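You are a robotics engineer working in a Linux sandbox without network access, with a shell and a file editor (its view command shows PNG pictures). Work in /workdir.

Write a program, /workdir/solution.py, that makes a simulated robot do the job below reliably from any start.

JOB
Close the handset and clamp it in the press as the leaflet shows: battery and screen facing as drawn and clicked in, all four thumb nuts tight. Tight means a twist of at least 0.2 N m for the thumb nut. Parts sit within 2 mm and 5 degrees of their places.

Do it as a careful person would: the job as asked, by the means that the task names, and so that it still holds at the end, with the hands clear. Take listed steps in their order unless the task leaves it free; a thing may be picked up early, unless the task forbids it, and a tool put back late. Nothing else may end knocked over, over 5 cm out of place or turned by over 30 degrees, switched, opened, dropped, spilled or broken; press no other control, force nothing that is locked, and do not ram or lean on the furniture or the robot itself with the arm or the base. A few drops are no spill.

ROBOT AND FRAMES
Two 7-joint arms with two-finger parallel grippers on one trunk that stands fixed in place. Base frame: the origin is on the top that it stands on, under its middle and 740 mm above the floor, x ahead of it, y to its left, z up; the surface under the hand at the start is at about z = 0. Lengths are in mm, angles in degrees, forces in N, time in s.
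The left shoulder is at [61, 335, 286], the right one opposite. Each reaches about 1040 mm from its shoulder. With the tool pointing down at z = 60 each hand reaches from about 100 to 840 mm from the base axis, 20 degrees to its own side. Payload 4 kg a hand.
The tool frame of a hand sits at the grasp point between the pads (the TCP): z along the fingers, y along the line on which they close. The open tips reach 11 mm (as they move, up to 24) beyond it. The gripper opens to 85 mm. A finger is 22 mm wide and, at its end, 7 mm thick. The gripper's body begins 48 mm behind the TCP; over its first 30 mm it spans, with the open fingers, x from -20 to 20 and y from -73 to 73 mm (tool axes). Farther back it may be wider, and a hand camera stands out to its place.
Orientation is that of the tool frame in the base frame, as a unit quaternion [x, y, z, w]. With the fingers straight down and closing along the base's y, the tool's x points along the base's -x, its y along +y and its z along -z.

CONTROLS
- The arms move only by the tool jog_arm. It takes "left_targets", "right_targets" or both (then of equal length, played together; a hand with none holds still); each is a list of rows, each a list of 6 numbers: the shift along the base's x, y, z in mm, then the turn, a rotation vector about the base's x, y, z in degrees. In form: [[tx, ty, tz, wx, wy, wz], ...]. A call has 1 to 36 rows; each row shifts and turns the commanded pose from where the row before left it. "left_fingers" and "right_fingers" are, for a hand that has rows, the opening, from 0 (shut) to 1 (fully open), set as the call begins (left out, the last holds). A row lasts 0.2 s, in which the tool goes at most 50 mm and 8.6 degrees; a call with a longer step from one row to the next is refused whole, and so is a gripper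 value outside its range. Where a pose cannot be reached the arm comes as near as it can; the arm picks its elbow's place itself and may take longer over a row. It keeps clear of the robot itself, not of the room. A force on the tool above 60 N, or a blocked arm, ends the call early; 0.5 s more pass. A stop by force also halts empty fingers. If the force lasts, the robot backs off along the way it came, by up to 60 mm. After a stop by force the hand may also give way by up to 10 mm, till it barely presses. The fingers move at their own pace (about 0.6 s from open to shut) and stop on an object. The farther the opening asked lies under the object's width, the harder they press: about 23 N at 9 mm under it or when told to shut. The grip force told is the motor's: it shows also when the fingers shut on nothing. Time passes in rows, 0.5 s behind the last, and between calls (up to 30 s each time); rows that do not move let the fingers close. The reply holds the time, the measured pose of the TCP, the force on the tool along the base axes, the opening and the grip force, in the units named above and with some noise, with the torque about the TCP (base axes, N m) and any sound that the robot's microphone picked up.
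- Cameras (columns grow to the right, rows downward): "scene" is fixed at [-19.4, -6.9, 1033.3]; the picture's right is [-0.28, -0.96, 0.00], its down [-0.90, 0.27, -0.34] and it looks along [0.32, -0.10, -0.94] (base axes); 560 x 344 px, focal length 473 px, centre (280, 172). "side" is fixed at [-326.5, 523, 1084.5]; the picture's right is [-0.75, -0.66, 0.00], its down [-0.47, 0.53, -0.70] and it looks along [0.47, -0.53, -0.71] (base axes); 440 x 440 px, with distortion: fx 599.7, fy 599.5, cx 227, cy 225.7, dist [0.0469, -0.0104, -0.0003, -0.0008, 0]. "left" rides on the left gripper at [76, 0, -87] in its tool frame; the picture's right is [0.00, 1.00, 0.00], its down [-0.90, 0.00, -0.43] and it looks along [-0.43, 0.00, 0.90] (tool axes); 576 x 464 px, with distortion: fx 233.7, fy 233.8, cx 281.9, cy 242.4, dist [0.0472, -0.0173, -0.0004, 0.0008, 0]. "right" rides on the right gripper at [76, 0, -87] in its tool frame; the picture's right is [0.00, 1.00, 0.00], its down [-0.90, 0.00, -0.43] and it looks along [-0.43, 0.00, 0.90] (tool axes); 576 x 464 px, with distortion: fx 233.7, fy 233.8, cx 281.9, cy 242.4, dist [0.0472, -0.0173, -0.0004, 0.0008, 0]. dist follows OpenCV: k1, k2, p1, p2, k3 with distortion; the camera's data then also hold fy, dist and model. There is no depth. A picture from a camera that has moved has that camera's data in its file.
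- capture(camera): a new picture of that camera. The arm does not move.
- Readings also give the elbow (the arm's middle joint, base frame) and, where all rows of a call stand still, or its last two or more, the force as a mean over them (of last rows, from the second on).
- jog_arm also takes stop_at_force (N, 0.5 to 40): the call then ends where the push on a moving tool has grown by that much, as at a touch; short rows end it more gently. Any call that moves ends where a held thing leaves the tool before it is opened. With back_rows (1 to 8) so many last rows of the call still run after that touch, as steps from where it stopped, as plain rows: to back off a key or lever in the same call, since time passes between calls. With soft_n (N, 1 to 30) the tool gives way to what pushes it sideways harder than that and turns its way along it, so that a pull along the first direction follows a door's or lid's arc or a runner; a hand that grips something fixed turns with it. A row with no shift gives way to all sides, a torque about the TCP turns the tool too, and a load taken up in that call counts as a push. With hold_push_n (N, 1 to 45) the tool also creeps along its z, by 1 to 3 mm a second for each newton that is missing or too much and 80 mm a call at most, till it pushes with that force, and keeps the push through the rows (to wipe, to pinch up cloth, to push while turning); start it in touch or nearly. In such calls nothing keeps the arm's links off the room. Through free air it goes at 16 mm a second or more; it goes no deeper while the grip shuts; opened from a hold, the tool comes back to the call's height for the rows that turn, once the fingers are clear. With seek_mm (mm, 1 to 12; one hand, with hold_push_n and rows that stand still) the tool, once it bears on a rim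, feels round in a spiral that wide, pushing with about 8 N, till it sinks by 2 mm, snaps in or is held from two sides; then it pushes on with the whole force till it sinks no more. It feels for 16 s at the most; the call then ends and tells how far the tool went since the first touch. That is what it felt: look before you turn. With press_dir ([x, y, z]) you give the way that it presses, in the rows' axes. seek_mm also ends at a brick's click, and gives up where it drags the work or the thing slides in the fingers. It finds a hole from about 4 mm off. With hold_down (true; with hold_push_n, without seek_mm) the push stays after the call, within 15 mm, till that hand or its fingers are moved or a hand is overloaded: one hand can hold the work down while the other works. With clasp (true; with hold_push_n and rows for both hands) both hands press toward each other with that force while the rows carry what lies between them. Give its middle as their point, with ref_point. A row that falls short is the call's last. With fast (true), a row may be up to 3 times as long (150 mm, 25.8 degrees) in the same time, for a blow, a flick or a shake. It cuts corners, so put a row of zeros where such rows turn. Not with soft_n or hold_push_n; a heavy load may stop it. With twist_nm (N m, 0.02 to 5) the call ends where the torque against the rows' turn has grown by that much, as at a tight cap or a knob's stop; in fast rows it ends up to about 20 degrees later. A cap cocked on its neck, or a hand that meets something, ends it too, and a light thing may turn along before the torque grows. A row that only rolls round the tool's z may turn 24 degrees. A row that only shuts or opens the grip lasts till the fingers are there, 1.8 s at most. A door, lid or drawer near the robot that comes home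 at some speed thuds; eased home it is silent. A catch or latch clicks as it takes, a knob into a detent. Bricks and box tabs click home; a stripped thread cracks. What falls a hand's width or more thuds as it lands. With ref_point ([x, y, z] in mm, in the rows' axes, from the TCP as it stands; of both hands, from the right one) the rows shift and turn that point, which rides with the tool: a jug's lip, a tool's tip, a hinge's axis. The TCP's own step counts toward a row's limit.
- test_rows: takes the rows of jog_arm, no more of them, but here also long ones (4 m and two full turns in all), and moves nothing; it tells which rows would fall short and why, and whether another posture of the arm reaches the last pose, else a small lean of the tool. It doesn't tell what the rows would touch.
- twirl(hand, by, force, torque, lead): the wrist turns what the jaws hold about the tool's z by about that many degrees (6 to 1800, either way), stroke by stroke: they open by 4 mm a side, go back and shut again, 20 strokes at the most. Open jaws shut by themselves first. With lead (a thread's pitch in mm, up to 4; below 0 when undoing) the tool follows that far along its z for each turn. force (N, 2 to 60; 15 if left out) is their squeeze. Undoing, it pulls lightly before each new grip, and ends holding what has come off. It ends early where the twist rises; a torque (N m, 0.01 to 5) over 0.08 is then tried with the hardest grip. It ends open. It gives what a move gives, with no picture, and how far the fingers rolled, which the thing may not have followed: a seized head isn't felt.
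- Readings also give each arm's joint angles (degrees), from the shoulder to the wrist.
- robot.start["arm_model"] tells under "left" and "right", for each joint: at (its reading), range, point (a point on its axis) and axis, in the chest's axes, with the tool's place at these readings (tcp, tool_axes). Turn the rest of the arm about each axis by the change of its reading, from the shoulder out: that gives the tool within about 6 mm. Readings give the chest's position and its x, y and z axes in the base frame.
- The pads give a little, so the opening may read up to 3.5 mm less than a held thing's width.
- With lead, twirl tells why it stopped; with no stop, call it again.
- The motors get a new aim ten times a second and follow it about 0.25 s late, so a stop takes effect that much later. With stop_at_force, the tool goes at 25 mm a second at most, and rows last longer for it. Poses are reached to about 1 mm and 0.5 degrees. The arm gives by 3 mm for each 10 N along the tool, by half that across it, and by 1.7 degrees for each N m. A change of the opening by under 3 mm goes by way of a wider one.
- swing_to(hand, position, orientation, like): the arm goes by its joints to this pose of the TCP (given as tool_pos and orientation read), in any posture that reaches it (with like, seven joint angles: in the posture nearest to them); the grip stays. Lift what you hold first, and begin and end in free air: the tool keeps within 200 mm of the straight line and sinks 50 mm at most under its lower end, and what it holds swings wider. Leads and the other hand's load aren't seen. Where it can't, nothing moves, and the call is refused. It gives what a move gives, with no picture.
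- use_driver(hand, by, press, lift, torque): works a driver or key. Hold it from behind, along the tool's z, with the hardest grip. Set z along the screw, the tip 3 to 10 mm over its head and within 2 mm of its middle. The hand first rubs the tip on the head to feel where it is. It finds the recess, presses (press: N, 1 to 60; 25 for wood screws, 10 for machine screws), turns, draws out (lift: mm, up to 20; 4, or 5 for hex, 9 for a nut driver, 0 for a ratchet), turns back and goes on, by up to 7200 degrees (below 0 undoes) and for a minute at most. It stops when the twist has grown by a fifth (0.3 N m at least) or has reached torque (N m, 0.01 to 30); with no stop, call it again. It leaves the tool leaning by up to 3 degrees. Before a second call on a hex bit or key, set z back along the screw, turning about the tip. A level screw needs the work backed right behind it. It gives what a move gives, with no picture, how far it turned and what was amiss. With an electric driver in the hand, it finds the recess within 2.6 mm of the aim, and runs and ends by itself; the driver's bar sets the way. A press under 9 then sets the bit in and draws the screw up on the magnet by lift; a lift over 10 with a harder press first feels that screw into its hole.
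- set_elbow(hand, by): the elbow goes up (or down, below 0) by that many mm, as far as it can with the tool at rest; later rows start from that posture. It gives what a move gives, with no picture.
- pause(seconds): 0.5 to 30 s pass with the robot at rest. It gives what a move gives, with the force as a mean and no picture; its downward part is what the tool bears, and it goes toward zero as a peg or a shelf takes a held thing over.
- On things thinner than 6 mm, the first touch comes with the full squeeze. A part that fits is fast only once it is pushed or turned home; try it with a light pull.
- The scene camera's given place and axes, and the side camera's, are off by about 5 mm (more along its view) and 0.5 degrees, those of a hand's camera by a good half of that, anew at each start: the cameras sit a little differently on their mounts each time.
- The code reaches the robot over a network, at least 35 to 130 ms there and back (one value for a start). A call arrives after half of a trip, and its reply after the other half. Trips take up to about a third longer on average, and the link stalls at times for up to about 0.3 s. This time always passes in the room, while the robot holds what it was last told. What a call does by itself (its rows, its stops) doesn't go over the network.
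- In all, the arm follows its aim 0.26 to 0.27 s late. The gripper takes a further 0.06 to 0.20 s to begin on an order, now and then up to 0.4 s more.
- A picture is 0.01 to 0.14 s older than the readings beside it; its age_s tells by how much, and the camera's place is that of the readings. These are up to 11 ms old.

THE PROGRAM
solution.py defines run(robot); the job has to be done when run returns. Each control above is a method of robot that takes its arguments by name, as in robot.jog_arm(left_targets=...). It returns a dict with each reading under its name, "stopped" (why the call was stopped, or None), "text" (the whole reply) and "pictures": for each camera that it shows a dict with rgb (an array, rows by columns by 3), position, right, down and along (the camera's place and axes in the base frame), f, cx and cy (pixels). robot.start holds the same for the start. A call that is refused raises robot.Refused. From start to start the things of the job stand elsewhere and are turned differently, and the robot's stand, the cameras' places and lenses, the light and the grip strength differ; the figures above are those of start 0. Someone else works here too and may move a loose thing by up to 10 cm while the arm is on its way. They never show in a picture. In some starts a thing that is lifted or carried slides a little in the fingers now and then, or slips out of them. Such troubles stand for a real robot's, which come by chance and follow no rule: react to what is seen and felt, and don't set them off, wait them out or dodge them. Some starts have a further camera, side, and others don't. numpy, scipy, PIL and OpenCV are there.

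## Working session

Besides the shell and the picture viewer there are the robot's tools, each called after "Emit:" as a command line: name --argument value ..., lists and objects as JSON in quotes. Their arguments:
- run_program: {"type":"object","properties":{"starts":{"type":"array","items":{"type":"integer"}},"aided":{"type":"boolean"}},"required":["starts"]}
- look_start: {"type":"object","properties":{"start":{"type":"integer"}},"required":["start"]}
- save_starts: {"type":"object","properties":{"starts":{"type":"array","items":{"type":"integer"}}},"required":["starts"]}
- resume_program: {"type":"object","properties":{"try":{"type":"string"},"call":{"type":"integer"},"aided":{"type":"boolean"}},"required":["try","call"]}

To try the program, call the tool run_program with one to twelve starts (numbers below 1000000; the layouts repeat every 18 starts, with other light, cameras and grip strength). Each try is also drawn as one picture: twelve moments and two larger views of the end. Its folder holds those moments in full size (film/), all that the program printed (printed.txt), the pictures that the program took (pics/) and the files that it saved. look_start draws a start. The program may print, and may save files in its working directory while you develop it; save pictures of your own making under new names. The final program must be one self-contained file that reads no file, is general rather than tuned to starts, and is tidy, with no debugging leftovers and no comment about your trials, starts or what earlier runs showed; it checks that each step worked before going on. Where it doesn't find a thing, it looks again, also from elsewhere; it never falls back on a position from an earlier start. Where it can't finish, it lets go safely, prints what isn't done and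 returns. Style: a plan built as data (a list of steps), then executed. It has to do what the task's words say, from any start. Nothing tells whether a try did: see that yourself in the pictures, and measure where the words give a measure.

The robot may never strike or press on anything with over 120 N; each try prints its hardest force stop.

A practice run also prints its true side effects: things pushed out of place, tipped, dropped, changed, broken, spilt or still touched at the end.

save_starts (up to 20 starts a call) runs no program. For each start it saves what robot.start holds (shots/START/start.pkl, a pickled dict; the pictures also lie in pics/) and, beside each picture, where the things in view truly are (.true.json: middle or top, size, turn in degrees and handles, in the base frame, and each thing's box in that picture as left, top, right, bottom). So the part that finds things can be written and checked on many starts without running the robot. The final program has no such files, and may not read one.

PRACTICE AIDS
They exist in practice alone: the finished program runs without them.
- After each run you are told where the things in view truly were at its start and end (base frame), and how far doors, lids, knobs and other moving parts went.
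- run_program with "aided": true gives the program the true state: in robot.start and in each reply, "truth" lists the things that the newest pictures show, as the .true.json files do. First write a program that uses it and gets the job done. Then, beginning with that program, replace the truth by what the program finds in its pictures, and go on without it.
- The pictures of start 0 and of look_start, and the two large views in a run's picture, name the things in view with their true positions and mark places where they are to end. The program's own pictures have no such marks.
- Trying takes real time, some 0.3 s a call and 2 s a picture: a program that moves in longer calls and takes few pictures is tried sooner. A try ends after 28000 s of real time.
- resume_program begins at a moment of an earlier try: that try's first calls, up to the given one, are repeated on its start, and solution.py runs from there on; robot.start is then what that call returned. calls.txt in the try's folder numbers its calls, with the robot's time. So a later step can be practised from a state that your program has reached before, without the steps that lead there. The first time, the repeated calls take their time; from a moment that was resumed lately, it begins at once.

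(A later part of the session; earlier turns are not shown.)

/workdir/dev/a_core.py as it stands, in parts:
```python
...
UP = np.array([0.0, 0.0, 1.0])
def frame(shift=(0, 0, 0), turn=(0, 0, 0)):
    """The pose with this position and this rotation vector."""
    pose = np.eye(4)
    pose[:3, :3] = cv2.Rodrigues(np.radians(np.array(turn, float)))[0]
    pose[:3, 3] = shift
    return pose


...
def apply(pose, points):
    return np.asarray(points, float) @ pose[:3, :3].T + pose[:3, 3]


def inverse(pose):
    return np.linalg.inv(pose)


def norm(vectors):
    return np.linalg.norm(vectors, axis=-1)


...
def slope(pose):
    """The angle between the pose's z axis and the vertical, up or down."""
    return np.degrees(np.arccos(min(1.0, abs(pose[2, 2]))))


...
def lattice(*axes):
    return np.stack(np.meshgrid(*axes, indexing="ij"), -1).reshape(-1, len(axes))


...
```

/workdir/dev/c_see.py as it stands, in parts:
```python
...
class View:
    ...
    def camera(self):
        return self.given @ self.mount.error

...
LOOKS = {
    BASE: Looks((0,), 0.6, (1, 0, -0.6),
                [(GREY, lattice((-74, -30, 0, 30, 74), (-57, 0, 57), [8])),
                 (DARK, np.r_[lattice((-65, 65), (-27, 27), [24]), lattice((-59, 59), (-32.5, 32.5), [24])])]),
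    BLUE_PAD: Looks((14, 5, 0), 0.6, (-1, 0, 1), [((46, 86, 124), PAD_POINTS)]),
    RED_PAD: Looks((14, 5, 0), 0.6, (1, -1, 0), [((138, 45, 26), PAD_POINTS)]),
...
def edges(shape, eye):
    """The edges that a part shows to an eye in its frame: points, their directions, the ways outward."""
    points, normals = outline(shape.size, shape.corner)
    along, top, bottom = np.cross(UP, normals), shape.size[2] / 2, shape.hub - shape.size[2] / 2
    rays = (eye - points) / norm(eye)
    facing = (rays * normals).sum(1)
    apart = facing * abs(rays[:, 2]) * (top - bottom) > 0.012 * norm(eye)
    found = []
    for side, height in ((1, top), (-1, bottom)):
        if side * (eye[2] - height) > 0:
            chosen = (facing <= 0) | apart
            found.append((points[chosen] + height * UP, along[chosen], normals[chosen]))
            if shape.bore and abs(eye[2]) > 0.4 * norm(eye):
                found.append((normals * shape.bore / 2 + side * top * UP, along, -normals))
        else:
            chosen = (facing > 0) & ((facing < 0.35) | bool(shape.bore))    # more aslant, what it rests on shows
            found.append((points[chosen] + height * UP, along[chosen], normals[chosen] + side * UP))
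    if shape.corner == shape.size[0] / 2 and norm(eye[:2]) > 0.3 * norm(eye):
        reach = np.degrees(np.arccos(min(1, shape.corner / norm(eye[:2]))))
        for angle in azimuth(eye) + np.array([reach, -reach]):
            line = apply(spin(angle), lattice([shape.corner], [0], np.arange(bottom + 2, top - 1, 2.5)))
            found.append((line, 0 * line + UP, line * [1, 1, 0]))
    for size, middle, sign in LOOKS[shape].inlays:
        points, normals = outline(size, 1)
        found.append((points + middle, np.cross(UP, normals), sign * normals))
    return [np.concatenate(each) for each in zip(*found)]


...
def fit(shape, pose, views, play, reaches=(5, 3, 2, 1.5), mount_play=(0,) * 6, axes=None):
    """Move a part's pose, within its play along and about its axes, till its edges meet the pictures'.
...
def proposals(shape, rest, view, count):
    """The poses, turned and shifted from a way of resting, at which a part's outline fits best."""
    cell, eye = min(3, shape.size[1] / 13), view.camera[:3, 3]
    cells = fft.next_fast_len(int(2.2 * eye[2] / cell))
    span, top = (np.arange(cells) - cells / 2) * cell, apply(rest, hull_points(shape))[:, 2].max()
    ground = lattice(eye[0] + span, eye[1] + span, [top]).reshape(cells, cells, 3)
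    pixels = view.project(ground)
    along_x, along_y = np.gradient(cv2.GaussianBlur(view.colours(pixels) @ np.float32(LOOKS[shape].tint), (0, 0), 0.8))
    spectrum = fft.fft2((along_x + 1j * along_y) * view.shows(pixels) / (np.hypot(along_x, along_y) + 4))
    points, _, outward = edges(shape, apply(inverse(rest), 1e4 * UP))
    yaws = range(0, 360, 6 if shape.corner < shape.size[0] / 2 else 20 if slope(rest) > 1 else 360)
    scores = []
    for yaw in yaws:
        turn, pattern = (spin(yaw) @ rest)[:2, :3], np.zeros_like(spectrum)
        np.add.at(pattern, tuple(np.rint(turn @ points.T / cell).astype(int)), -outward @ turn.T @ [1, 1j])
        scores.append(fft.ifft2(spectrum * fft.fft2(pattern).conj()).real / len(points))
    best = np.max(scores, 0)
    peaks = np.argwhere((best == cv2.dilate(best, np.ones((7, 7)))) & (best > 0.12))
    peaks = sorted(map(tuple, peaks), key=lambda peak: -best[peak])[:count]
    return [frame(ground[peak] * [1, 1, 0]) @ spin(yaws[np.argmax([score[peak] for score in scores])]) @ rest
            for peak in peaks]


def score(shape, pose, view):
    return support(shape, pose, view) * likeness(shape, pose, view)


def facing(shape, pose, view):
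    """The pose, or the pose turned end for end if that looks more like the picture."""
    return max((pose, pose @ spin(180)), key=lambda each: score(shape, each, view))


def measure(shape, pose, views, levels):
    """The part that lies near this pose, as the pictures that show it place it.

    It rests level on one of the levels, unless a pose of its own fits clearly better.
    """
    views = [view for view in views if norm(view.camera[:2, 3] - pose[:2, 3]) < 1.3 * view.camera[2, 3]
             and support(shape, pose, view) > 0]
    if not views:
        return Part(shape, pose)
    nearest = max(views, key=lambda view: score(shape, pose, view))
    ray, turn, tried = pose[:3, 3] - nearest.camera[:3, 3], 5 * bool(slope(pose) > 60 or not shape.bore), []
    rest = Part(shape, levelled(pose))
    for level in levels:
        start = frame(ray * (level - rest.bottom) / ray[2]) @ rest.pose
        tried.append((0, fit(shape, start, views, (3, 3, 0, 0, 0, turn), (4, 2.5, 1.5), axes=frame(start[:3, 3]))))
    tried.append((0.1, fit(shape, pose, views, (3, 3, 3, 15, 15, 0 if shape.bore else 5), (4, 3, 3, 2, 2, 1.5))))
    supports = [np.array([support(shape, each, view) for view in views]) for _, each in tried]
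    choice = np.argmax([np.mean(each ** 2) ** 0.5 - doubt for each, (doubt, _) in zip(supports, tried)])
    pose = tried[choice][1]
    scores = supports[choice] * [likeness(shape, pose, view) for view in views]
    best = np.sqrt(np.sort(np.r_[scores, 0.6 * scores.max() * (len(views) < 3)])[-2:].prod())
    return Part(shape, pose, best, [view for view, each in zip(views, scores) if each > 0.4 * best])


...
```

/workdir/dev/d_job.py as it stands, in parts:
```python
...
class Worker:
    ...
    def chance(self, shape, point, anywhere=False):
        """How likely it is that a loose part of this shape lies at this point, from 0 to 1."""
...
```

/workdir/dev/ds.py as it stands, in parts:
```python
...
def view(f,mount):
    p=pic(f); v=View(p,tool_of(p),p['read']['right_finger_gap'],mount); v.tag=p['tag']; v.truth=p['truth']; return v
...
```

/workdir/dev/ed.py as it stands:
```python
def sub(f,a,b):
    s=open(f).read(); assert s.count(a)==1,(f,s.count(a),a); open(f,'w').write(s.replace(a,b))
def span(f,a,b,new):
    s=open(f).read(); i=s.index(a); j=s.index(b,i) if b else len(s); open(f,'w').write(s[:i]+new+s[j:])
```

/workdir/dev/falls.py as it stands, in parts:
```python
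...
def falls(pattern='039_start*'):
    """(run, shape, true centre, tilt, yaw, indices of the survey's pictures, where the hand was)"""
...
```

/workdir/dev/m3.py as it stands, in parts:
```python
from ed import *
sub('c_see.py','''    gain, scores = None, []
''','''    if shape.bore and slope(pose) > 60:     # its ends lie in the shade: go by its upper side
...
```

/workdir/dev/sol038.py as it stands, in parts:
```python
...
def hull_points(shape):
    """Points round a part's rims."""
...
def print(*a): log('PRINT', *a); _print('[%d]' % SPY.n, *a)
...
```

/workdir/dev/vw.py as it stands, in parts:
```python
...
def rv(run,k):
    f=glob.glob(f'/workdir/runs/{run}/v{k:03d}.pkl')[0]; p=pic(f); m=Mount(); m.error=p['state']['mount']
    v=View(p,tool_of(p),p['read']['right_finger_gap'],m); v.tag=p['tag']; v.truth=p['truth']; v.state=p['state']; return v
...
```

View /workdir/dev/a.png

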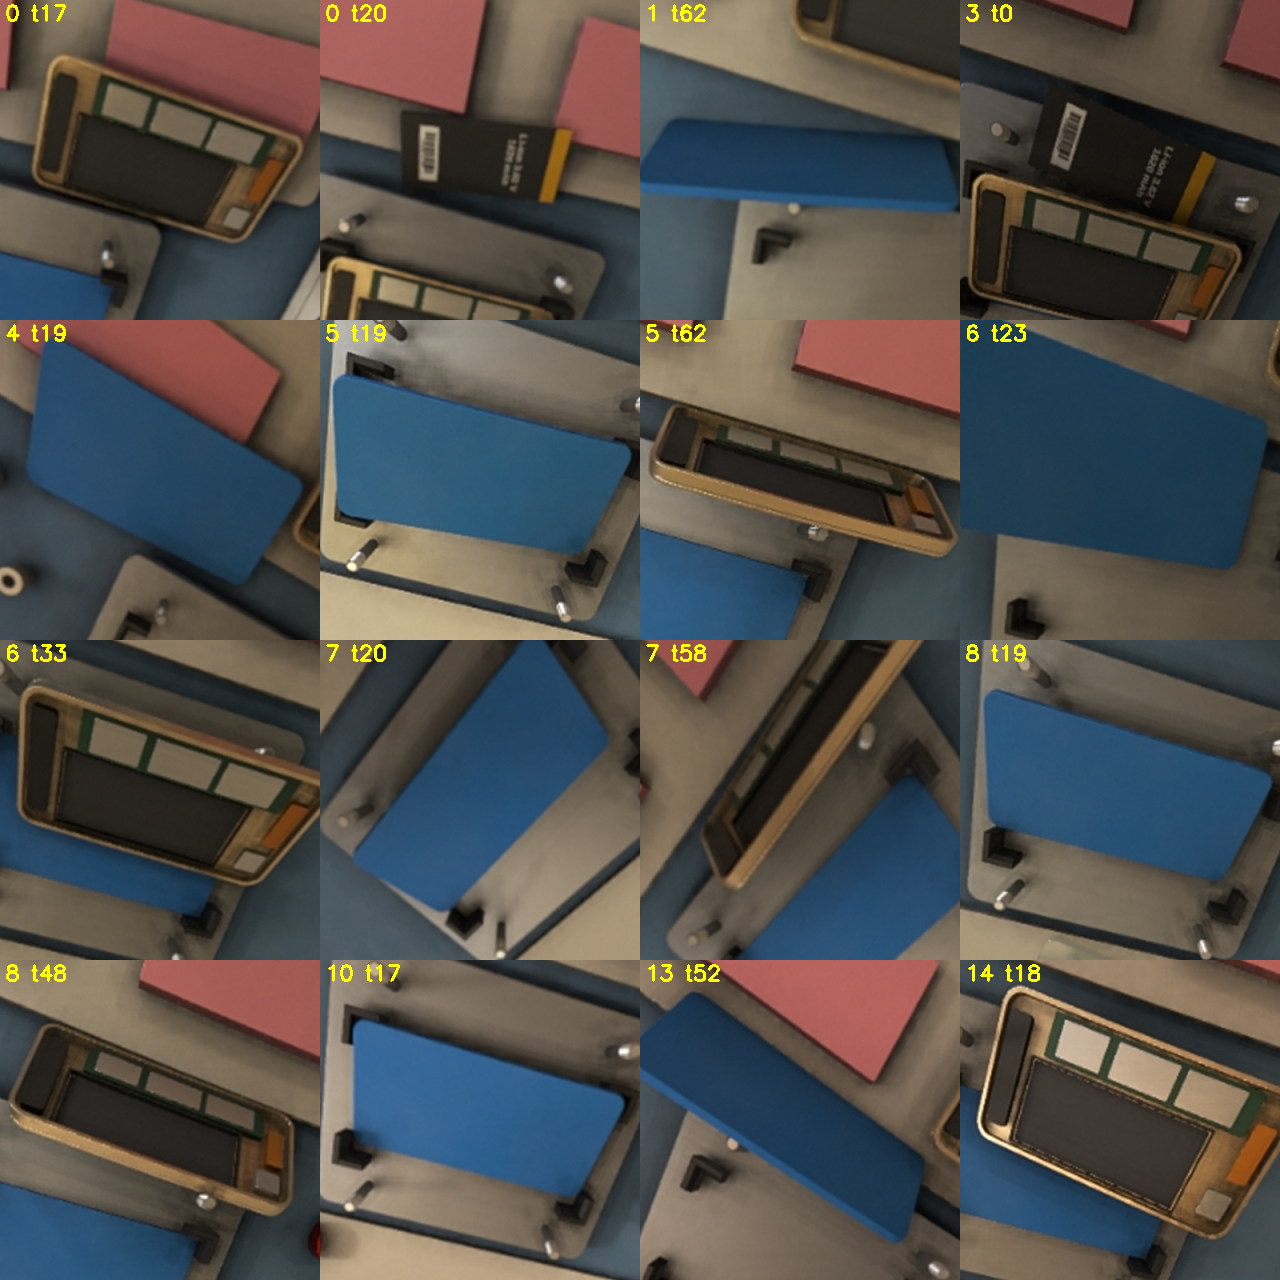

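```bash
cd /workdir/dev; cat > m8.py <<'E'
from ed import *
sub('c_see.py','''    for size, middle, sign in LOOKS[shape].inlays:''','''    for size, middle, sign in LOOKS[shape].inlays if eye[2] > 0.2 * norm(eye) else ():''')
sub('c_see.py','''    span, top = (np.arange(cells) - cells / 2) * cell, apply(rest, hull_points(shape))[:, 2].max()
''','''    span, top = (np.arange(cells) - cells / 2) * cell, rest[2, 3] + shape.size[2 * bool(slope(rest) < 80)] / 2
''')
sub('c_see.py','''def measure(''','''def tilted(shape, view, chance):
    """Yield poses at which a picture shows a flat part that leans on something.

    A narrowed outline tells how far the part is tilted, but not which way; both are tried.
    """
    corners, eye = lattice((-1, 1), (-1, 1), [1]) * shape.size / 2, view.camera[:3, 3]
    for height, tilt in itertools.product((14, 34), (0, 30, 45, 57, 67)):
        for pose in proposals(shape, frame((0, 0, height), (tilt, 0, 0)), view, 2):
            seen = apply(inverse(view.camera), apply(pose, corners) * [1, 1, 0] + (height + shape.size[2] / 2) * UP)
            _, turns, shifts, _ = cv2.solvePnPGeneric(corners, seen[:, :2] / seen[:, 2:], np.eye(3), None,
                                                      flags=cv2.SOLVEPNP_IPPE)
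            for turn, shift in zip(turns, shifts) if chance(pose[:3, 3]) else ():
                start = facing(shape, view.camera @ frame(shift.ravel(), np.degrees(turn.ravel())), view)
                yield fit(shape, start, [view], (8, 8, 8, 20, 10, 8), (7, 5, 4, 3, 2))


def measure(''')
E
PYTHONPATH=. python m8.py; cat > p18.py <<'E'
from falls import *
from multiprocessing import Pool
def one(f):
    run,sh,c,tilt,yaw,ks,k0,at=f; t=time.time()
    V=[rv(run,k) for k in (ks[:3] or [k0])]; C=[]
    for v in V:
        P=[(score(sh,p,v),p) for p in tilted(sh,v,lambda p:norm(p[:2]-at[:2])<150)]
        P.sort(key=lambda x:-x[0]); C+=[(s,p) for s,p in P[:3]]
    M=[(measure(sh,p,V,[0,5,14,16]),s) for s,p in C]; M.sort(key=lambda m:-m[0].score); m=M[0][0]
    good=sum(norm(x.position-c)<4 and abs(slope(x.pose)-tilt)<5 for x,_ in M); bad=max([x.score for x,_ in M if not(norm(x.position-c)<4 and abs(slope(x.pose)-tilt)<5)],default=0)
    return '%s %s tilt %d: err %s slope %.0f score %.2f n%d good %d/%d worstbad %.2f %.0fs'%(run[9:],sh.name[-7:],tilt,(m.position-c).round(1),slope(m.pose),m.score,len(m.views),good,len(M),bad,time.time()-t)
if __name__=='__main__': print('\n'.join(Pool(2).map(one,falls())))
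E
timeout 570 python p18.py
```

```text
multiprocessing.pool.RemoteTraceback: 
"""
Traceback (most recent call last):
  File "/workdir/dev/p18.py", line 7, in one
    P=[(score(sh,p,v),p) for p in tilted(sh,v,lambda p:norm(p[:2]-at[:2])<150)]
                                  ~~~~~~^^^^^^^^^^^^^^^^^^^^^^^^^^^^^^^^^^^^^^
  File "/workdir/dev/c_see.py", line 258, in tilted
    start = facing(shape, view.camera @ frame(shift.ravel(), np.degrees(turn.ravel())), view)
  File "/workdir/dev/c_see.py", line 243, in facing
    return max((pose, pose @ spin(180)), key=lambda each: score(shape, each, view))
  File "/workdir/dev/c_see.py", line 243, in <lambda>
    return max((pose, pose @ spin(180)), key=lambda each: score(shape, each, view))
                                                          ~~~~~^^^^^^^^^^^^^^^^^^^
  File "/workdir/dev/c_see.py", line 238, in score
    return support(shape, pose, view) * likeness(shape, pose, view)
           ~~~~~~~^^^^^^^^^^^^^^^^^^^
  File "/workdir/dev/c_see.py", line 188, in support
    points, targets, _, contrast = matches(shape, pose, view, 1.5)
                                   ~~~~~~~^^^^^^^^^^^^^^^^^^^^^^^^
  File "/workdir/dev/c_see.py", line 143, in matches
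    profile = view.colours(lines + np.multiply.outer([-1, 0, 1], along)[:, :, None]).mean(0)
              ~~~~~~~~~~~~^^^^^^^^^^^^^^^^^^^^^^^^^^^^^^^^^^^^^^^^^^^^^^^^^^^^^^^^^^
  File "/workdir/dev/c_see.py", line 39, in colours
    return cv2.remap(self.image, grid, None, cv2.INTER_CUBIC).reshape(*pixels.shape[:-1], 3)
           ~~~~~~~~~^^^^^^^^^^^^^^^^^^^^^^^^^^^^^^^^^^^^^^^^^
cv2.error: OpenCV(4.12.0) /io/opencv/modules/imgproc/src/imgwarp.cpp:1703: error: (-215:Assertion failed) !_map1.empty() in function 'remap'

"""

The above exception was the direct cause of the following exception:

Traceback (most recent call last):
  File "/workdir/dev/p18.py", line 12, in <module>
    if __name__=='__main__': print('\n'.join(Pool(2).map(one,falls())))
                                             ~~~~~~~~~~~^^^^^^^^^^^^^
cv2.error: OpenCV(4.12.0) /io/opencv/modules/imgproc/src/imgwarp.cpp:1703: error: (-215:Assertion failed) !_map1.empty() in function 'remap'
```

```bash
cd /workdir/dev; cat > m9.py <<'E'
from ed import *
span('c_see.py','''    corners, eye = lattice((-1, 1)''','def measure(','''    for height, tilt in itertools.product((14, 34), (0, 30, 45, 57, 67)):
        for pose in proposals(shape, frame((0, 0, height), (tilt, 0, 0)), view, 2):
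            level = pose @ frame(turn=(-tilt, 0, 0))
            _, aside, above = apply(inverse(level), view.camera[:3, 3])
            aslant = np.arctan2(-aside, above)
            for side in (1, -1) if chance(pose[:3, 3]) else ():
                roll = np.degrees(aslant + side * np.arccos(np.cos(np.radians(tilt)) * np.cos(aslant)))
                start = facing(shape, level @ frame(turn=(roll, 0, 0)), view)
                yield fit(shape, start, [view], (8, 8, 8, 20, 10, 8), (7, 5, 4, 3, 2))


''')
E
PYTHONPATH=. python m9.py; timeout 570 python p18.py
```

```text
multiprocessing.pool.RemoteTraceback: 
"""
Traceback (most recent call last):
  File "/workdir/dev/p18.py", line 9, in one
    M=[(measure(sh,p,V,[0,5,14,16]),s) for s,p in C]; M.sort(key=lambda m:-m[0].score); m=M[0][0]
        ~~~~~~~^^^^^^^^^^^^^^^^^^^^
  File "/workdir/dev/c_see.py", line 277, in measure
    tried.append((0.1, fit(shape, pose, views, (3, 3, 3, 15, 15, 0 if shape.bore else 5), (4, 3, 3, 2, 2, 1.5))))
                       ~~~^^^^^^^^^^^^^^^^^^^^^^^^^^^^^^^^^^^^^^^^^^^^^^^^^^^^^^^^^^^^^^^^^^^^^^^^^^^^^^^^^^^^^
  File "/workdir/dev/c_see.py", line 173, in fit
    found = [matches(shape, state(values)[0], view, reach) for view in views]
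             ~~~~~~~^^^^^^^^^^^^^^^^^^^^^^^^^^^^^^^^^^^^^^
  File "/workdir/dev/c_see.py", line 143, in matches
    profile = view.colours(lines + np.multiply.outer([-1, 0, 1], along)[:, :, None]).mean(0)
              ~~~~~~~~~~~~^^^^^^^^^^^^^^^^^^^^^^^^^^^^^^^^^^^^^^^^^^^^^^^^^^^^^^^^^^
  File "/workdir/dev/c_see.py", line 39, in colours
    return cv2.remap(self.image, grid, None, cv2.INTER_CUBIC).reshape(*pixels.shape[:-1], 3)
           ~~~~~~~~~^^^^^^^^^^^^^^^^^^^^^^^^^^^^^^^^^^^^^^^^^
cv2.error: OpenCV(4.12.0) /io/opencv/modules/imgproc/src/imgwarp.cpp:1703: error: (-215:Assertion failed) !_map1.empty() in function 'remap'

"""

The above exception was the direct cause of the following exception:

Traceback (most recent call last):
  File "/workdir/dev/p18.py", line 12, in <module>
    if __name__=='__main__': print('\n'.join(Pool(2).map(one,falls())))
                                             ~~~~~~~~~~~^^^^^^^^^^^^^
cv2.error: OpenCV(4.12.0) /io/opencv/modules/imgproc/src/imgwarp.cpp:1703: error: (-215:Assertion failed) !_map1.empty() in function 'remap'
```

```bash
cd /workdir/dev; ls -la; wc -l a_core.py b_parts.py c_see.py d_job.py; cat a_core.py
```

```text
total 7516
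drwxr-xr-x 2 agent agent    4096 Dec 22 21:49 .
drwxr-xr-x 8 agent agent    4096 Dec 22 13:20 ..
-rw-r--r-- 1 agent agent 1808856 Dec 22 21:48 a.png
-rw-r--r-- 1 agent agent   15967 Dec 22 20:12 a_core.bak
-rw-r--r-- 1 agent agent   16133 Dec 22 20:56 a_core.py
-rw-r--r-- 1 agent agent 1828353 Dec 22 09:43 b.png
-rw-r--r-- 1 agent agent    6945 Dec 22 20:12 b_parts.bak
-rw-r--r-- 1 agent agent    6945 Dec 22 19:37 b_parts.py
-rw-r--r-- 1 agent agent 3561100 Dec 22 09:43 c.png
-rw-r--r-- 1 agent agent    1216 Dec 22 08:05 c1.py
-rw-r--r-- 1 agent agent     713 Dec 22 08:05 c2.py
-rw-r--r-- 1 agent agent     590 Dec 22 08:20 c3.py
-rw-r--r-- 1 agent agent   17650 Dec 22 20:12 c_see.bak
-rw-r--r-- 1 agent agent   18578 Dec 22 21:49 c_see.py
-rw-r--r-- 1 agent agent     184 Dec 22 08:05 cal005.npy
-rw-r--r-- 1 agent agent    3038 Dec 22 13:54 cals.pkl
-rw-r--r-- 1 agent agent   26230 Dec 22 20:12 d_job.bak
-rw-r--r-- 1 agent agent   26248 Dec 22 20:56 d_job.py
-rw-r--r-- 1 agent agent     642 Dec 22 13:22 data.py
-rw-r--r-- 1 agent agent    2542 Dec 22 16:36 dbg.py
-rw-r--r-- 1 agent agent    1614 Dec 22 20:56 drop.py
-rw-r--r-- 1 agent agent    1642 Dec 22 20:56 drop1.py
-rw-r--r-- 1 agent agent    1754 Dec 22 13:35 ds.py
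-rw-r--r-- 1 agent agent    2165 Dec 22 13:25 e_survey.py
-rw-r--r-- 1 agent agent     236 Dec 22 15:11 ed.py
-rw-r--r-- 1 agent agent    1314 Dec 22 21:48 falls.py
-rw-r--r-- 1 agent agent    1181 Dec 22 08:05 k1.py
-rw-r--r-- 1 agent agent    1586 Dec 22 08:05 kin.py
-rwxr-xr-x 1 agent agent     422 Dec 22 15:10 lg.sh
-rw-r--r-- 1 agent agent   17628 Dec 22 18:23 m1.py
-rw-r--r-- 1 agent agent     951 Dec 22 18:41 m2.py
-rw-r--r-- 1 agent agent    2064 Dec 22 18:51 m3.py
-rw-r--r-- 1 agent agent     323 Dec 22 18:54 m4.py
-rw-r--r-- 1 agent agent    1885 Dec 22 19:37 m5.py
-rw-r--r-- 1 agent agent    1898 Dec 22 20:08 m6.py
-rw-r--r-- 1 agent agent     635 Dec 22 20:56 m7.py
-rw-r--r-- 1 agent agent    1517 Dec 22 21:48 m8.py
-rw-r--r-- 1 agent agent     762 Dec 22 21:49 m9.py
-rwxr-xr-x 1 agent agent     161 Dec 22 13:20 mk.sh
-rw-r--r-- 1 agent agent    1371 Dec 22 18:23 mkres.py
-rw-r--r-- 1 agent agent     620 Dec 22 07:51 mont.py
-rw-r--r-- 1 agent agent     858 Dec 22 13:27 moved.py
-rw-r--r-- 1 agent agent     721 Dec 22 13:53 p1.py
-rw-r--r-- 1 agent agent    1877 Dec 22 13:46 p10.py
-rw-r--r-- 1 agent agent    2486 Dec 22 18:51 p11.py
-rw-r--r-- 1 agent agent     762 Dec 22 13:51 p12.py
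-rw-r--r-- 1 agent agent     299 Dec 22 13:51 p13.py
-rw-r--r-- 1 agent agent     654 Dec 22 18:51 p14.py
-rw-r--r-- 1 agent agent     528 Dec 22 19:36 p15.py
-rw-r--r-- 1 agent agent     549 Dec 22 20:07 p16.py
-rw-r--r-- 1 agent agent    1069 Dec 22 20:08 p17.py
-rw-r--r-- 1 agent agent     882 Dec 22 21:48 p18.py
-rw-r--r-- 1 agent agent     228 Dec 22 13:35 p2.py
-rw-r--r-- 1 agent agent     891 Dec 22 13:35 p3.py
-rw-r--r-- 1 agent agent     670 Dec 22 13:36 p4.py
-rw-r--r-- 1 agent agent    1980 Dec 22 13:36 p5.py
-rw-r--r-- 1 agent agent    1393 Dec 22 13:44 p6.py
-rw-r--r-- 1 agent agent     854 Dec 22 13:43 p7.py
-rw-r--r-- 1 agent agent     955 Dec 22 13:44 p8.py
-rw-r--r-- 1 agent agent    1424 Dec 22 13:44 p9.py
-rw-r--r-- 1 agent agent     479 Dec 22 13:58 q1.py
-rw-r--r-- 1 agent agent     378 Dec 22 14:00 q2.py
-rw-r--r-- 1 agent agent   73328 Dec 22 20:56 sol038.py
-rw-r--r-- 1 agent agent    3217 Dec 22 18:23 spy.py
-rw-r--r-- 1 agent agent     626 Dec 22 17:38 t1.py
-rw-r--r-- 1 agent agent    1180 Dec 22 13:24 t2.py
-rw-r--r-- 1 agent agent     297 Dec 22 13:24 t3.py
-rw-r--r-- 1 agent agent     694 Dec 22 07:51 tab.py
-rw-r--r-- 1 agent agent     763 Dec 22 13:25 truth.py
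-rw-r--r-- 1 agent agent    3618 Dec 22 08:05 vis0.py
-rw-r--r-- 1 agent agent    1511 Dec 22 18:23 vw.py
-rw-r--r-- 1 agent agent    1177 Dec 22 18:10 x1.py
-rw-r--r-- 1 agent agent    7347 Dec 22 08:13 xlib.py
  394 a_core.py
  157 b_parts.py
  326 c_see.py
  536 d_job.py
 1413 total
"""Close the handset and clamp it in the screen press, in the leaflet's order.

The right hand does the work and finds everything with its own camera. Lengths are in mm
and angles in degrees. A pose is a 4x4 matrix; a part's pose lies in its middle, with x
along its length and z along its height.
"""
import contextlib
import functools
import heapq
import itertools
from collections.abc import Callable
from dataclasses import dataclass, field

import cv2
import numpy as np
from scipy import fft
from scipy.spatial.transform import Rotation


class Setback(Exception):
    """A step did not go as meant. It may be tried again after a fresh look."""


# ---------------------------------------------------------------- geometry

UP = np.array([0.0, 0.0, 1.0])


def frame(shift=(0, 0, 0), turn=(0, 0, 0)):
    """The pose with this position and this rotation vector."""
    pose = np.eye(4)
    pose[:3, :3] = cv2.Rodrigues(np.radians(np.array(turn, float)))[0]
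    pose[:3, 3] = shift
    return pose


def spin(angle):
    return frame(turn=(0, 0, angle))


FLIP = frame(turn=(180, 0, 0))


def pointing(point, heading, lean=0):
    """The tool pointing down, its camera toward the heading; a lean lowers the camera."""
    return frame(point) @ spin(heading) @ frame(turn=(0, lean, 0)) @ FLIP


def raised(pose, height):
    return frame((0, 0, height)) @ pose


def backed(pose, distance):
    """The tool drawn back along its fingers."""
    return pose @ frame((0, 0, -distance))


def eased(pose, distance):
    """The tool drawn up as steeply as it can be without going sideways between its fingers."""
    way = UP - pose[2, 1] * pose[:3, 1]
    return frame(distance * way / norm(way)) @ pose


def moved(pose, step):
    """The pose shifted, and turned about its own origin, along the outer axes."""
    result = frame(pose[:3, 3] + step[:3], step[3:])
    result[:3, :3] = result[:3, :3] @ pose[:3, :3]
    return result


def step_to(start, goal):
    """The shift and the turn that lead from one pose to another."""
    turn = cv2.Rodrigues(goal[:3, :3] @ start[:3, :3].T)[0].ravel()
    return np.r_[goal[:3, 3] - start[:3, 3], np.degrees(turn)]


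def apply(pose, points):
    return np.asarray(points, float) @ pose[:3, :3].T + pose[:3, 3]


def inverse(pose):
    return np.linalg.inv(pose)


def norm(vectors):
    return np.linalg.norm(vectors, axis=-1)


def wrap(angle):
    return (angle + 180) % 360 - 180


def azimuth(vector):
    return np.degrees(np.arctan2(vector[1], vector[0]))


def slope(pose):
    """The angle between the pose's z axis and the vertical, up or down."""
    return np.degrees(np.arccos(min(1.0, abs(pose[2, 2]))))


def turn_to(first, second):
    """The shortest turn that takes the first direction into the second."""
    side = np.cross(first, second)
    return side / max(norm(side), 1e-9) * np.degrees(np.arctan2(norm(side), first @ second))


def tipping(axis):
    return turn_to(UP, axis)


def levelled(pose):
    """The pose turned about its origin, by as little as it takes to make its z axis upright or level."""
    axis = pose[:3, 2]
    wanted = np.sign(axis[2]) * UP if slope(pose) < 60 else axis * [1, 1, 0]
    return moved(pose, np.r_[0, 0, 0, turn_to(axis, wanted)])


def lattice(*axes):
    return np.stack(np.meshgrid(*axes, indexing="ij"), -1).reshape(-1, len(axes))


def ring(radius, height, pitch=45):
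    angles = np.radians(range(0, 360, pitch))
    return np.c_[radius * np.cos(angles), radius * np.sin(angles), 0 * angles + height]


@dataclass
class Solid:
    """An upright prism with rounded corners, to be kept clear of."""
    pose: np.ndarray
    size: tuple
    corner: float = 0

    def distance(self, points):
        beyond = abs(apply(inverse(self.pose), points)) - np.array(self.size) / 2
        flat = beyond[..., :2] + self.corner
        side = norm(np.maximum(flat, 0)) + np.minimum(flat.max(-1), 0) - self.corner
        both = np.stack([side, beyond[..., 2]], -1)
        return norm(np.maximum(both, 0)) + np.minimum(both.max(-1), 0)


def column(point, diameter, height):
    return Solid(frame((point[0], point[1], height / 2)), (diameter, diameter, height), diameter / 2)


# ---------------------------------------------------------------- the robot

TRUNK = [column((0, 0), 96, 60), column((0, 0), 36, 2000), Solid(frame((0, 0, 96)), (142, 54, 20))]
HOVER = 48              # the hand waits and looks this far from where it grips or lets go
WRIST = 310             # from the tool point back to the wrist's bend
HAND_BALLS = np.array(  # x, y, z, radius: camera, its bracket, the box opposite, the wrist
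    [(76, 0, -87, 21), (52, 0, -106, 16), (-45, 0, -82, 24), (-45, 0, -103, 24),
     (58, 22, -187, 36), (58, -22, -187, 36), (0, 0, -105, 38)]
    + [(0, 0, z, 46) for z in range(-140, -341, -25)], float)


def tip_depth(gap):
    """How far the fingertips reach beyond the tool point."""
    return float(np.interp(gap, [0, 20, 33, 45, 59, 70, 85], [24, 24.2, 23.3, 21.7, 19.2, 16.4, 11.1]))


def finger_blocks(gap, count=2):
    """The fingers' links as clouds of points in the tool frame."""
    half, tip = gap / 2, tip_depth(gap)
    sections = np.array([  # z, half width, inner and outer y
        (tip, 11, half, half + 7), (tip - 12, 11, half, half + 8), (tip - 36, 12, half, half + 15),
        (tip - 43, 20, half - 1, half + 22), (tip - 53, 20, half - 3, half + 32),
        (-88, 20, 0, 48 + 0.6 * half)])
    along, across, out = lattice(*[np.linspace(0, 1, count)] * 3).T
    blocks = []
    for side, (first, last) in itertools.product((1, -1), zip(sections, sections[1:])):
        z, width, inner, outer = (first + along[:, None] * (last - first)).T
        blocks.append(np.c_[(2 * across - 1) * width, side * (inner + out * (outer - inner)), z])
    return blocks


def hand_balls(gap, load=()):
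    """The hand, with the points of what it holds, as balls in the tool frame."""
    points = np.concatenate(finger_blocks(gap, 3) + [np.reshape(load, (-1, 3))])
    return np.r_[np.c_[points, np.zeros(len(points))], HAND_BALLS]


def clearance(poses, balls, solids):
    """The least distance from the hand at these poses to the solids, or from its body to the table."""
    points = np.array([apply(pose, balls[:, :3]) for pose in poses])
    low, high = points.min((0, 1)) - 70, points.max((0, 1)) + 70
    least = min(25.0, (points[..., 2] - balls[:, 3])[:, balls[:, 3] > 0].min() - 5)
    for solid in solids:
        if norm(np.clip(solid.pose[:3, 3], low, high) - solid.pose[:3, 3]) < norm(solid.size) / 2:
            least = min(least, (solid.distance(points) - balls[:, 3]).min())
    return least


class Chain:
    """The kinematics of one arm, in its posture with the elbow up."""

    def __init__(self, start, side):
        model = start["arm_model"][side]
        chest = frame(start["chest position"])
        chest[:3, :3] = np.transpose(start["chest axes"])
        self.home, self.limits = np.array(model["at"]), np.array(model["range"])
        self.points, self.axes = apply(chest, model["point"]), np.array(model["axis"]) @ chest[:3, :3].T
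        self.tool = frame(model["tcp"])
        self.tool[:3, :3] = np.transpose(model["tool_axes"])
        self.tool = chest @ self.tool
        self.shoulder = np.r_[self.points[0, :2], self.points[1, 2]]

    def forward(self, joints):
        """The tool's pose, and how it moves with each joint."""
        pose, points, axes = np.eye(4), [], []
        for point, axis, angle in zip(self.points, self.axes, joints - self.home):
            points.append(apply(pose, point))
            axes.append(pose[:3, :3] @ axis)
            pose = pose @ frame(point, axis * angle) @ frame(-point)
        pose = pose @ self.tool
        return pose, np.c_[np.radians(np.cross(axes, pose[:3, 3] - points)), axes].T

    def wrist(self, pose):
        """From the shoulder to the wrist."""
        return pose[:3, 3] - WRIST * pose[:3, 2] - self.shoulder

    def twist(self, pose):
        """How far the hand is turned from having its camera on the side away from the shoulder."""
        upright = frame(turn=-tipping(-pose[:3, 2])) @ pose
        return wrap(azimuth(upright[:3, 0]) - azimuth(self.wrist(pose)))

    def strain(self, pose):
        """A cost for twisting the hand and for swinging the arm far round."""
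        return abs(self.twist(pose)) / 25 + max(0, abs(azimuth(self.wrist(pose))) - 60) / 5

    def solve(self, pose):
        """The joint angles for this pose, or None if they would come close to a limit."""
        if not 240 < norm(self.wrist(pose)) < 725:
            return None
        side = self.axes[0, 2]
        joints = np.array([side * azimuth(self.wrist(pose)), 20, 0, 115, 0, 45, side * self.twist(pose)])
        free, weights = [0, 1, 3, 4, 5, 6], np.array([1, 1, 1, 5, 5, 5])
        for _ in range(25):
            reached, rates = self.forward(joints)
            error = weights * step_to(reached, pose)
            if abs(error).max() < 0.3:
                margin = np.minimum(wrap(joints) - self.limits[:, 0], self.limits[:, 1] - wrap(joints))
                return wrap(joints) if (margin > [10, 5, 0, 1.5, 10, 5, 10]).all() else None
            rates = weights[:, None] * rates[:, free]
            change = np.linalg.solve(rates.T @ rates + 0.03 * np.eye(6), rates.T @ error)
            joints[free] += change * min(1, 25 / abs(change).max())
        return None

    def path(self, start, goal, level, roll=0):
        """Poses from start to goal, crossing at this height or above, clear of the shoulder.

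        The last joint's angle at the start, roll, tells which way round the hand is twisted.
        """
        ends = [np.r_[pose[:2, 3], max(pose[2, 3], level), tipping(-pose[:3, 2]), near + wrap(self.twist(pose) - near)]
                for pose, near in ((start, roll), (goal, 0))]
        sweep = azimuth(self.wrist(goal)) - azimuth(self.wrist(start))
        change = ends[1] - ends[0]
        count = max(norm(change[:3]) / 38, np.hypot(norm(change[3:6]), change[6] + sweep) / 8)
        nearest = min(275, norm(self.wrist(start)), norm(self.wrist(goal)))
        poses = []
        for state in np.linspace(*ends, int(count) + 2):
            pose = frame(state[:3], state[3:6])
            wrist = self.wrist(pose @ FLIP)
            needed = np.sqrt(max(nearest ** 2 - wrist[2] ** 2, 0))
            pose[:2, 3] += wrist[:2] * max(needed / norm(wrist[:2]) - 1, 0)
            poses.append(pose @ spin(state[6] + azimuth(wrist)) @ FLIP)
        return poses + [goal]

    def paths(self, start, goal, roll):
        """Ways from start to goal: ever higher ones, then such that go round the shoulder."""
        levels = (0, 85, 110, 150, 210, 280)
        for level in levels:
            yield self.path(start, goal, level, roll)
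        bearings = np.linspace(*[azimuth(self.wrist(pose)) for pose in (start, goal)], 5)
        for (radius, chosen), level in itertools.product(((280, [2]), (215, [1, 2, 3, 4]), (215, range(5))), levels[2:]):
            stops = [pointing((*self.shoulder[:2], level), bearings[k]) @ frame((radius, 0, 0)) for k in chosen]
            legs = zip([start] + stops, stops + [goal])
            yield [pose for leg in legs for pose in self.path(*leg, level, roll if leg[0] is start else 0)]


def subdivided(start, poses, stride=40, twist=8.4):
    """The way through the poses, cut into steps no longer than a row's."""
    result = []
    for pose in poses:
        step = step_to(start, pose)
        count = int(np.ceil(max(norm(step[:3]) / stride, norm(step[3:]) / twist) - 0.01))
        result += [moved(start, step * (k + 1) / count) for k in range(count)]
        start = result[-1] if result else start
    return result


class Arm:
    """One arm. Every move is reckoned from the measured pose."""

    def __init__(self, robot, side):
        self.robot, self.side, self.reply = robot, side, robot.start
        self.chain = Chain(robot.start, side)
        self.snapped = False

    def call(self, control, **arguments):
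        try:
            self.reply = getattr(self.robot, control)(**arguments)
        except self.robot.Refused as refusal:
            raise Setback(f"{control} was refused: {refusal}") from refusal
        self.snapped |= "snap" in self.reply["text"].partition("heard:")[2].split("\n")[0]
        if "left the tool" in (self.reply["stopped"] or ""):
            raise Setback("the part slipped out of the fingers")
        return self.reply["stopped"]

    def read(self, name):
        return np.array(self.reply[f"{self.side}_{name}"], float)

    @property
    def pose(self):
        pose = frame(self.read("tool_pos"))
        pose[:3, :3] = Rotation.from_quat(self.read("orientation")).as_matrix()
        return pose

    @property
    def gap(self):
        return float(self.read("finger_gap"))

    @property
    def bears(self):
        """Whether the hand is pressing on something."""
        return norm(self.read("contact_force")) > 4

    def jog(self, rows, gap=None, **options):
        """Run the rows. Returns why they were stopped, if they were."""
        if gap is not None:
            options[f"{self.side}_fingers"] = float(np.clip(gap / 85, 0, 1))
        rows = np.reshape(rows, (-1, 6)).round(3).tolist() or [[0.0] * 6]
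        for first in range(0, len(rows), 36):
            if self.call("jog_arm", **{f"{self.side}_targets": rows[first:first + 36]}, **options):
                break
        return self.reply["stopped"]

    def follow(self, poses, gap=None, stride=40, **options):
        poses = [self.pose] + subdivided(self.pose, poses, stride)
        return self.jog([step_to(*pair) for pair in zip(poses, poses[1:])], gap, **options)

    def move(self, *poses, gap=None, stride=40):
        """Go through free air."""
        stopped = self.follow(poses, gap, stride)
        miss = norm(step_to(self.pose, poses[-1])[:3])
        if stopped or miss > 8:
            raise Setback(f"a move ended {miss:.0f} mm short: {stopped or 'out of reach'}")

    def settle(self, pose):
        """Take out what friction leaves of a move's error."""
        for _ in range(6):
            error = step_to(self.pose, pose)
            if not self.bears and (norm(error[:2]) > 0.55 or abs(error[2]) > 0.7 or norm(error[3:]) > 0.5):
                self.jog([error])

    def touch(self, pose, force, stride=5):
        """Go slowly toward the pose until something pushes back. Returns the way left."""
        start = self.pose
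        way = step_to(start, pose)[:3]
        self.follow([pose], stride=stride, stop_at_force=force)
        return step_to(self.pose, pose)[:3] @ way / norm(way)

    def fingers(self, gap):
        self.jog([], gap)

    def swing(self, pose):
        """Go to the pose by the joints, ending with the elbow up."""
        quaternion = Rotation.from_matrix(pose[:3, :3]).as_quat()
        joints = self.chain.solve(pose)
        if joints is None or self.call("swing_to", hand=self.side, position=pose[:3, 3].tolist(),
                                       orientation=quaternion.tolist(), like=joints.tolist()):
            raise Setback("the arm could not swing to its place")

    def way(self, goal, solids, gap=None, load=()):
        """The lowest way to the goal that is clear of the solids, or None."""
        start, balls = self.pose, hand_balls(max(self.gap, gap or 0), load)
        wanted = min(10, clearance([start, goal], balls, solids) - 1)
        best, most = None, min(wanted, 2) - 0.01
        for path in self.chain.paths(start, goal, self.read("joint angles")[6]):
            room = clearance(subdivided(start, path, 15), balls, solids)
            if room > most:
                best, most = path, room
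            if room >= wanted:
                break
        return best

    def travel(self, goal, solids, gap=None, load=()):
        path = self.way(goal, solids, gap, load)
        if path is None:
            raise Setback("there is no clear way for the hand")
        self.move(*path, gap=gap)
        if abs(self.read("joint angles")[2]) > 35:
            self.call("set_elbow", hand=self.side, by=300)
```

```bash
cd /workdir/dev; cat b_parts.py
```

```text
# ---------------------------------------------------------------- the parts

@dataclass(frozen=True)
class Shape:
    name: str
    size: tuple             # length, width, height
    corner: float           # radius of the outline's corners
    bite: float = 6         # how far the fingertips should reach past its waist
    waist: float = 0        # where it is gripped, above its middle
    bore: float = 0         # diameter of the hole, for the round parts
    hub: float = 0          # height of the narrow foot that it stands on
    period: int = 360       # turned by this angle it fits its place just as well
    count: int = 1

    @property
    def width(self):
        """Its width between the fingers."""
        return KNOB.size[1] if self is PLATE else self.size[1]

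    @property
    def opening(self):
        """The gap at which the fingers come down round it."""
        return self.width + (18 if self.bore else 12)

    @property
    def flat(self):
        """Whether it is gripped by its long edges, rather than by something round."""
        return not self.bore and self is not PLATE

    @property
    def ends(self):
        """The ways up in which it fits its place."""
        return [np.eye(4), FLIP] if self is SLEEVE else [np.eye(4)]

    def askew(self, grip):
        """The angle by which the tool must lean, with this grip, to hold the part upright."""
        return min(np.degrees(np.arccos(np.clip(-(end @ grip)[2, 2], -1, 1))) for end in self.ends)

    def bite_of(self, grip):
        """How far the fingertips reach past the waist with this grip."""
        tips = apply(grip, tip_depth(self.width) * UP)
        return (tips - (tips[0] * self.flat, 0, self.waist)) @ grip[:3, 2]


BASE = Shape("press base", (160, 128, 16), 9)
BLUE_PAD = Shape("blue pad", (124, 59, 4), 8, period=180)
HANDSET = Shape("open handset", (124, 59, 7), 8)
BATTERY = Shape("battery", (80, 33, 4), 1)
SCREEN = Shape("screen", (124, 59, 4), 8)
RED_PAD = Shape("red pad", (124, 59, 5), 8, bite=5, period=180)
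SLEEVE = Shape("sleeve", (14, 14, 19), 7, bite=3.5, bore=6.5, period=15, count=4)
PLATE = Shape("clear plate", (144, 118, 8), 8, bite=5, waist=22, period=180)
KNOB = Shape("knob", (28, 28, 16), 14)
NUT = Shape("thumb nut", (25.5, 25.5, 15), 12.75, waist=2.5, bore=6, hub=5, period=15, count=4)

LEANS = np.array([0, 2.5, -2.5, 5, -5, 9, -9, 14, -14, 20, -20, 27, -27, 35, -35, 45, -45])
KNOB_ON_PLATE = frame((0, 0, 22))
STUDS = [(52, 48), (-52, -48), (-52, 48), (52, -48)]    # on the base, in crosswise order
STUD_TOP, GUIDE_TOP = 34, 16.5                          # above the base's top face
PITCH = 1.0                                             # of the studs' thread
NEIGHBOURS = [                                          # the leaflet, the tray and the cloth, in the base's frame
    (frame((168, 0, -8), (0, 30, 0)) @ frame((50, 0, 150)), (100, 1200, 310)),
    (frame((5, -535, 7)), (180, 350, 30)),
    (frame((-180, -540, 14)), (150, 280, 44))]


@dataclass(eq=False)
class Part:
    shape: Shape
    pose: np.ndarray
    score: float = 0
    views: list = field(default_factory=list)   # the pictures that show it at this pose

    @property
    def position(self):
        return self.pose[:3, 3]

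    @property
    def bottom(self):
        return apply(self.pose, hull_points(self.shape))[:, 2].min()

    @property
    def top(self):
        return apply(self.pose, hull_points(self.shape))[:, 2].max()

    @property
    def lying(self):
        return slope(self.pose) > 60

    def solids(self):
        solids = [Solid(self.pose, self.shape.size, self.shape.corner)]
        if self.shape is PLATE:
            solids.append(Solid(self.pose @ frame((0, 0, 15)), (28, 28, 30), 14))
        if self.shape is BASE:
            solids += [Solid(self.pose @ pose, size) for pose, size in NEIGHBOURS]
            for x, y in np.sign(STUDS):
                solids.append(Solid(self.pose @ frame((52 * x, 48 * y, 8)), (6, 6, 2 * STUD_TOP), 3))
                solids.append(Solid(self.pose @ frame((60 * x, 27.5 * y, 8)), (15, 15, 2 * GUIDE_TOP)))
        return solids


@functools.cache
def hull_points(shape):
    """Points round a part's rims."""
    half = np.array(shape.size) / 2
    if not shape.bore:
        return lattice(np.linspace(-1, 1, 9), np.linspace(-1, 1, 5), (-1, 1)) * half
    rims = [(half[0], half[2]), (half[0], shape.hub - half[2]), (shape.bore, -half[2])]
    return np.concatenate([ring(*rim, 30) for rim in rims])


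def tips_level(tool, gap):
    """The height of the fingertips' lowest corner."""
    return apply(tool, lattice((-11, 11), (-gap / 2 - 7, gap / 2 + 7), [tip_depth(gap)]))[:, 2].min()


def grips(part, most=45):
    """Ways to take hold of a part, leaning at most so far from square: (cost, the tool's pose, the part).

    A flat part is best gripped in its middle, with the fingertips well past its underside.
    """
    shape, roll = part.shape, 0.14 if part.lying else 0.6
    headings, holds, floor = range(0, 360, 15), lattice((0, -5.5, 5.5), [0], [shape.bite]), part.bottom
    if shape.flat:
        places = np.linspace(-0.36, 0.36, 7) * shape.size[0]
        headings, holds, floor = (0, 180), lattice(places, [0], (shape.bite, shape.size[2] / 2 - 0.3)), 0
    for heading, quarter, lean in itertools.product(headings, range(0, 360, 90), LEANS[abs(LEANS) <= most]):
        square, slant = part.pose @ pointing(shape.waist * UP, heading, quarter), frame(turn=(0, lean, 0))
        if abs(square[2, 1]) > roll or square[2, 2] > -0.3 or (square @ slant)[2, 2] > -0.64:
            continue
        for hold in holds:
            tool = backed(square @ frame(hold) @ slant, tip_depth(shape.width))
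            tool = raised(tool, max(0, floor + 0.3 - tips_level(tool, shape.width)))
            grip = inverse(part.pose) @ tool
            if (bite := shape.bite_of(grip)) > 1.2:
                leaning = 2 * shape.askew(grip) + slope(tool) + 150 * abs(tool[2, 1])
                yield leaning + abs(hold[0]) + 8 * max(0, shape.bite - bite), tool, part


def ranked(options, chain, balls, solids, retreat):
    """Yield the options that the arm can reach and leave untouched, cheapest first.

    An option starts with its cost and a tool pose; retreat(pose, mm) is the way out from there.
    """
    numbers = itertools.count()
    queue = [(option[0] + chain.strain(option[1]), next(numbers), False, option) for option in options]
    heapq.heapify(queue)
    while queue:
        cost, number, checked, option = heapq.heappop(queue)
        if checked:
            yield option
            continue
        poses = [retreat(option[1], distance) for distance in (1.5, 10, 25, HOVER)]
        if chain.solve(poses[0]) is not None and chain.solve(poses[-1]) is not None:
            room = clearance(poses, balls, solids)
            if room > 1:
                heapq.heappush(queue, (cost + 2 * max(0, 9 - room) ** 1.5, number, True, option))
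```

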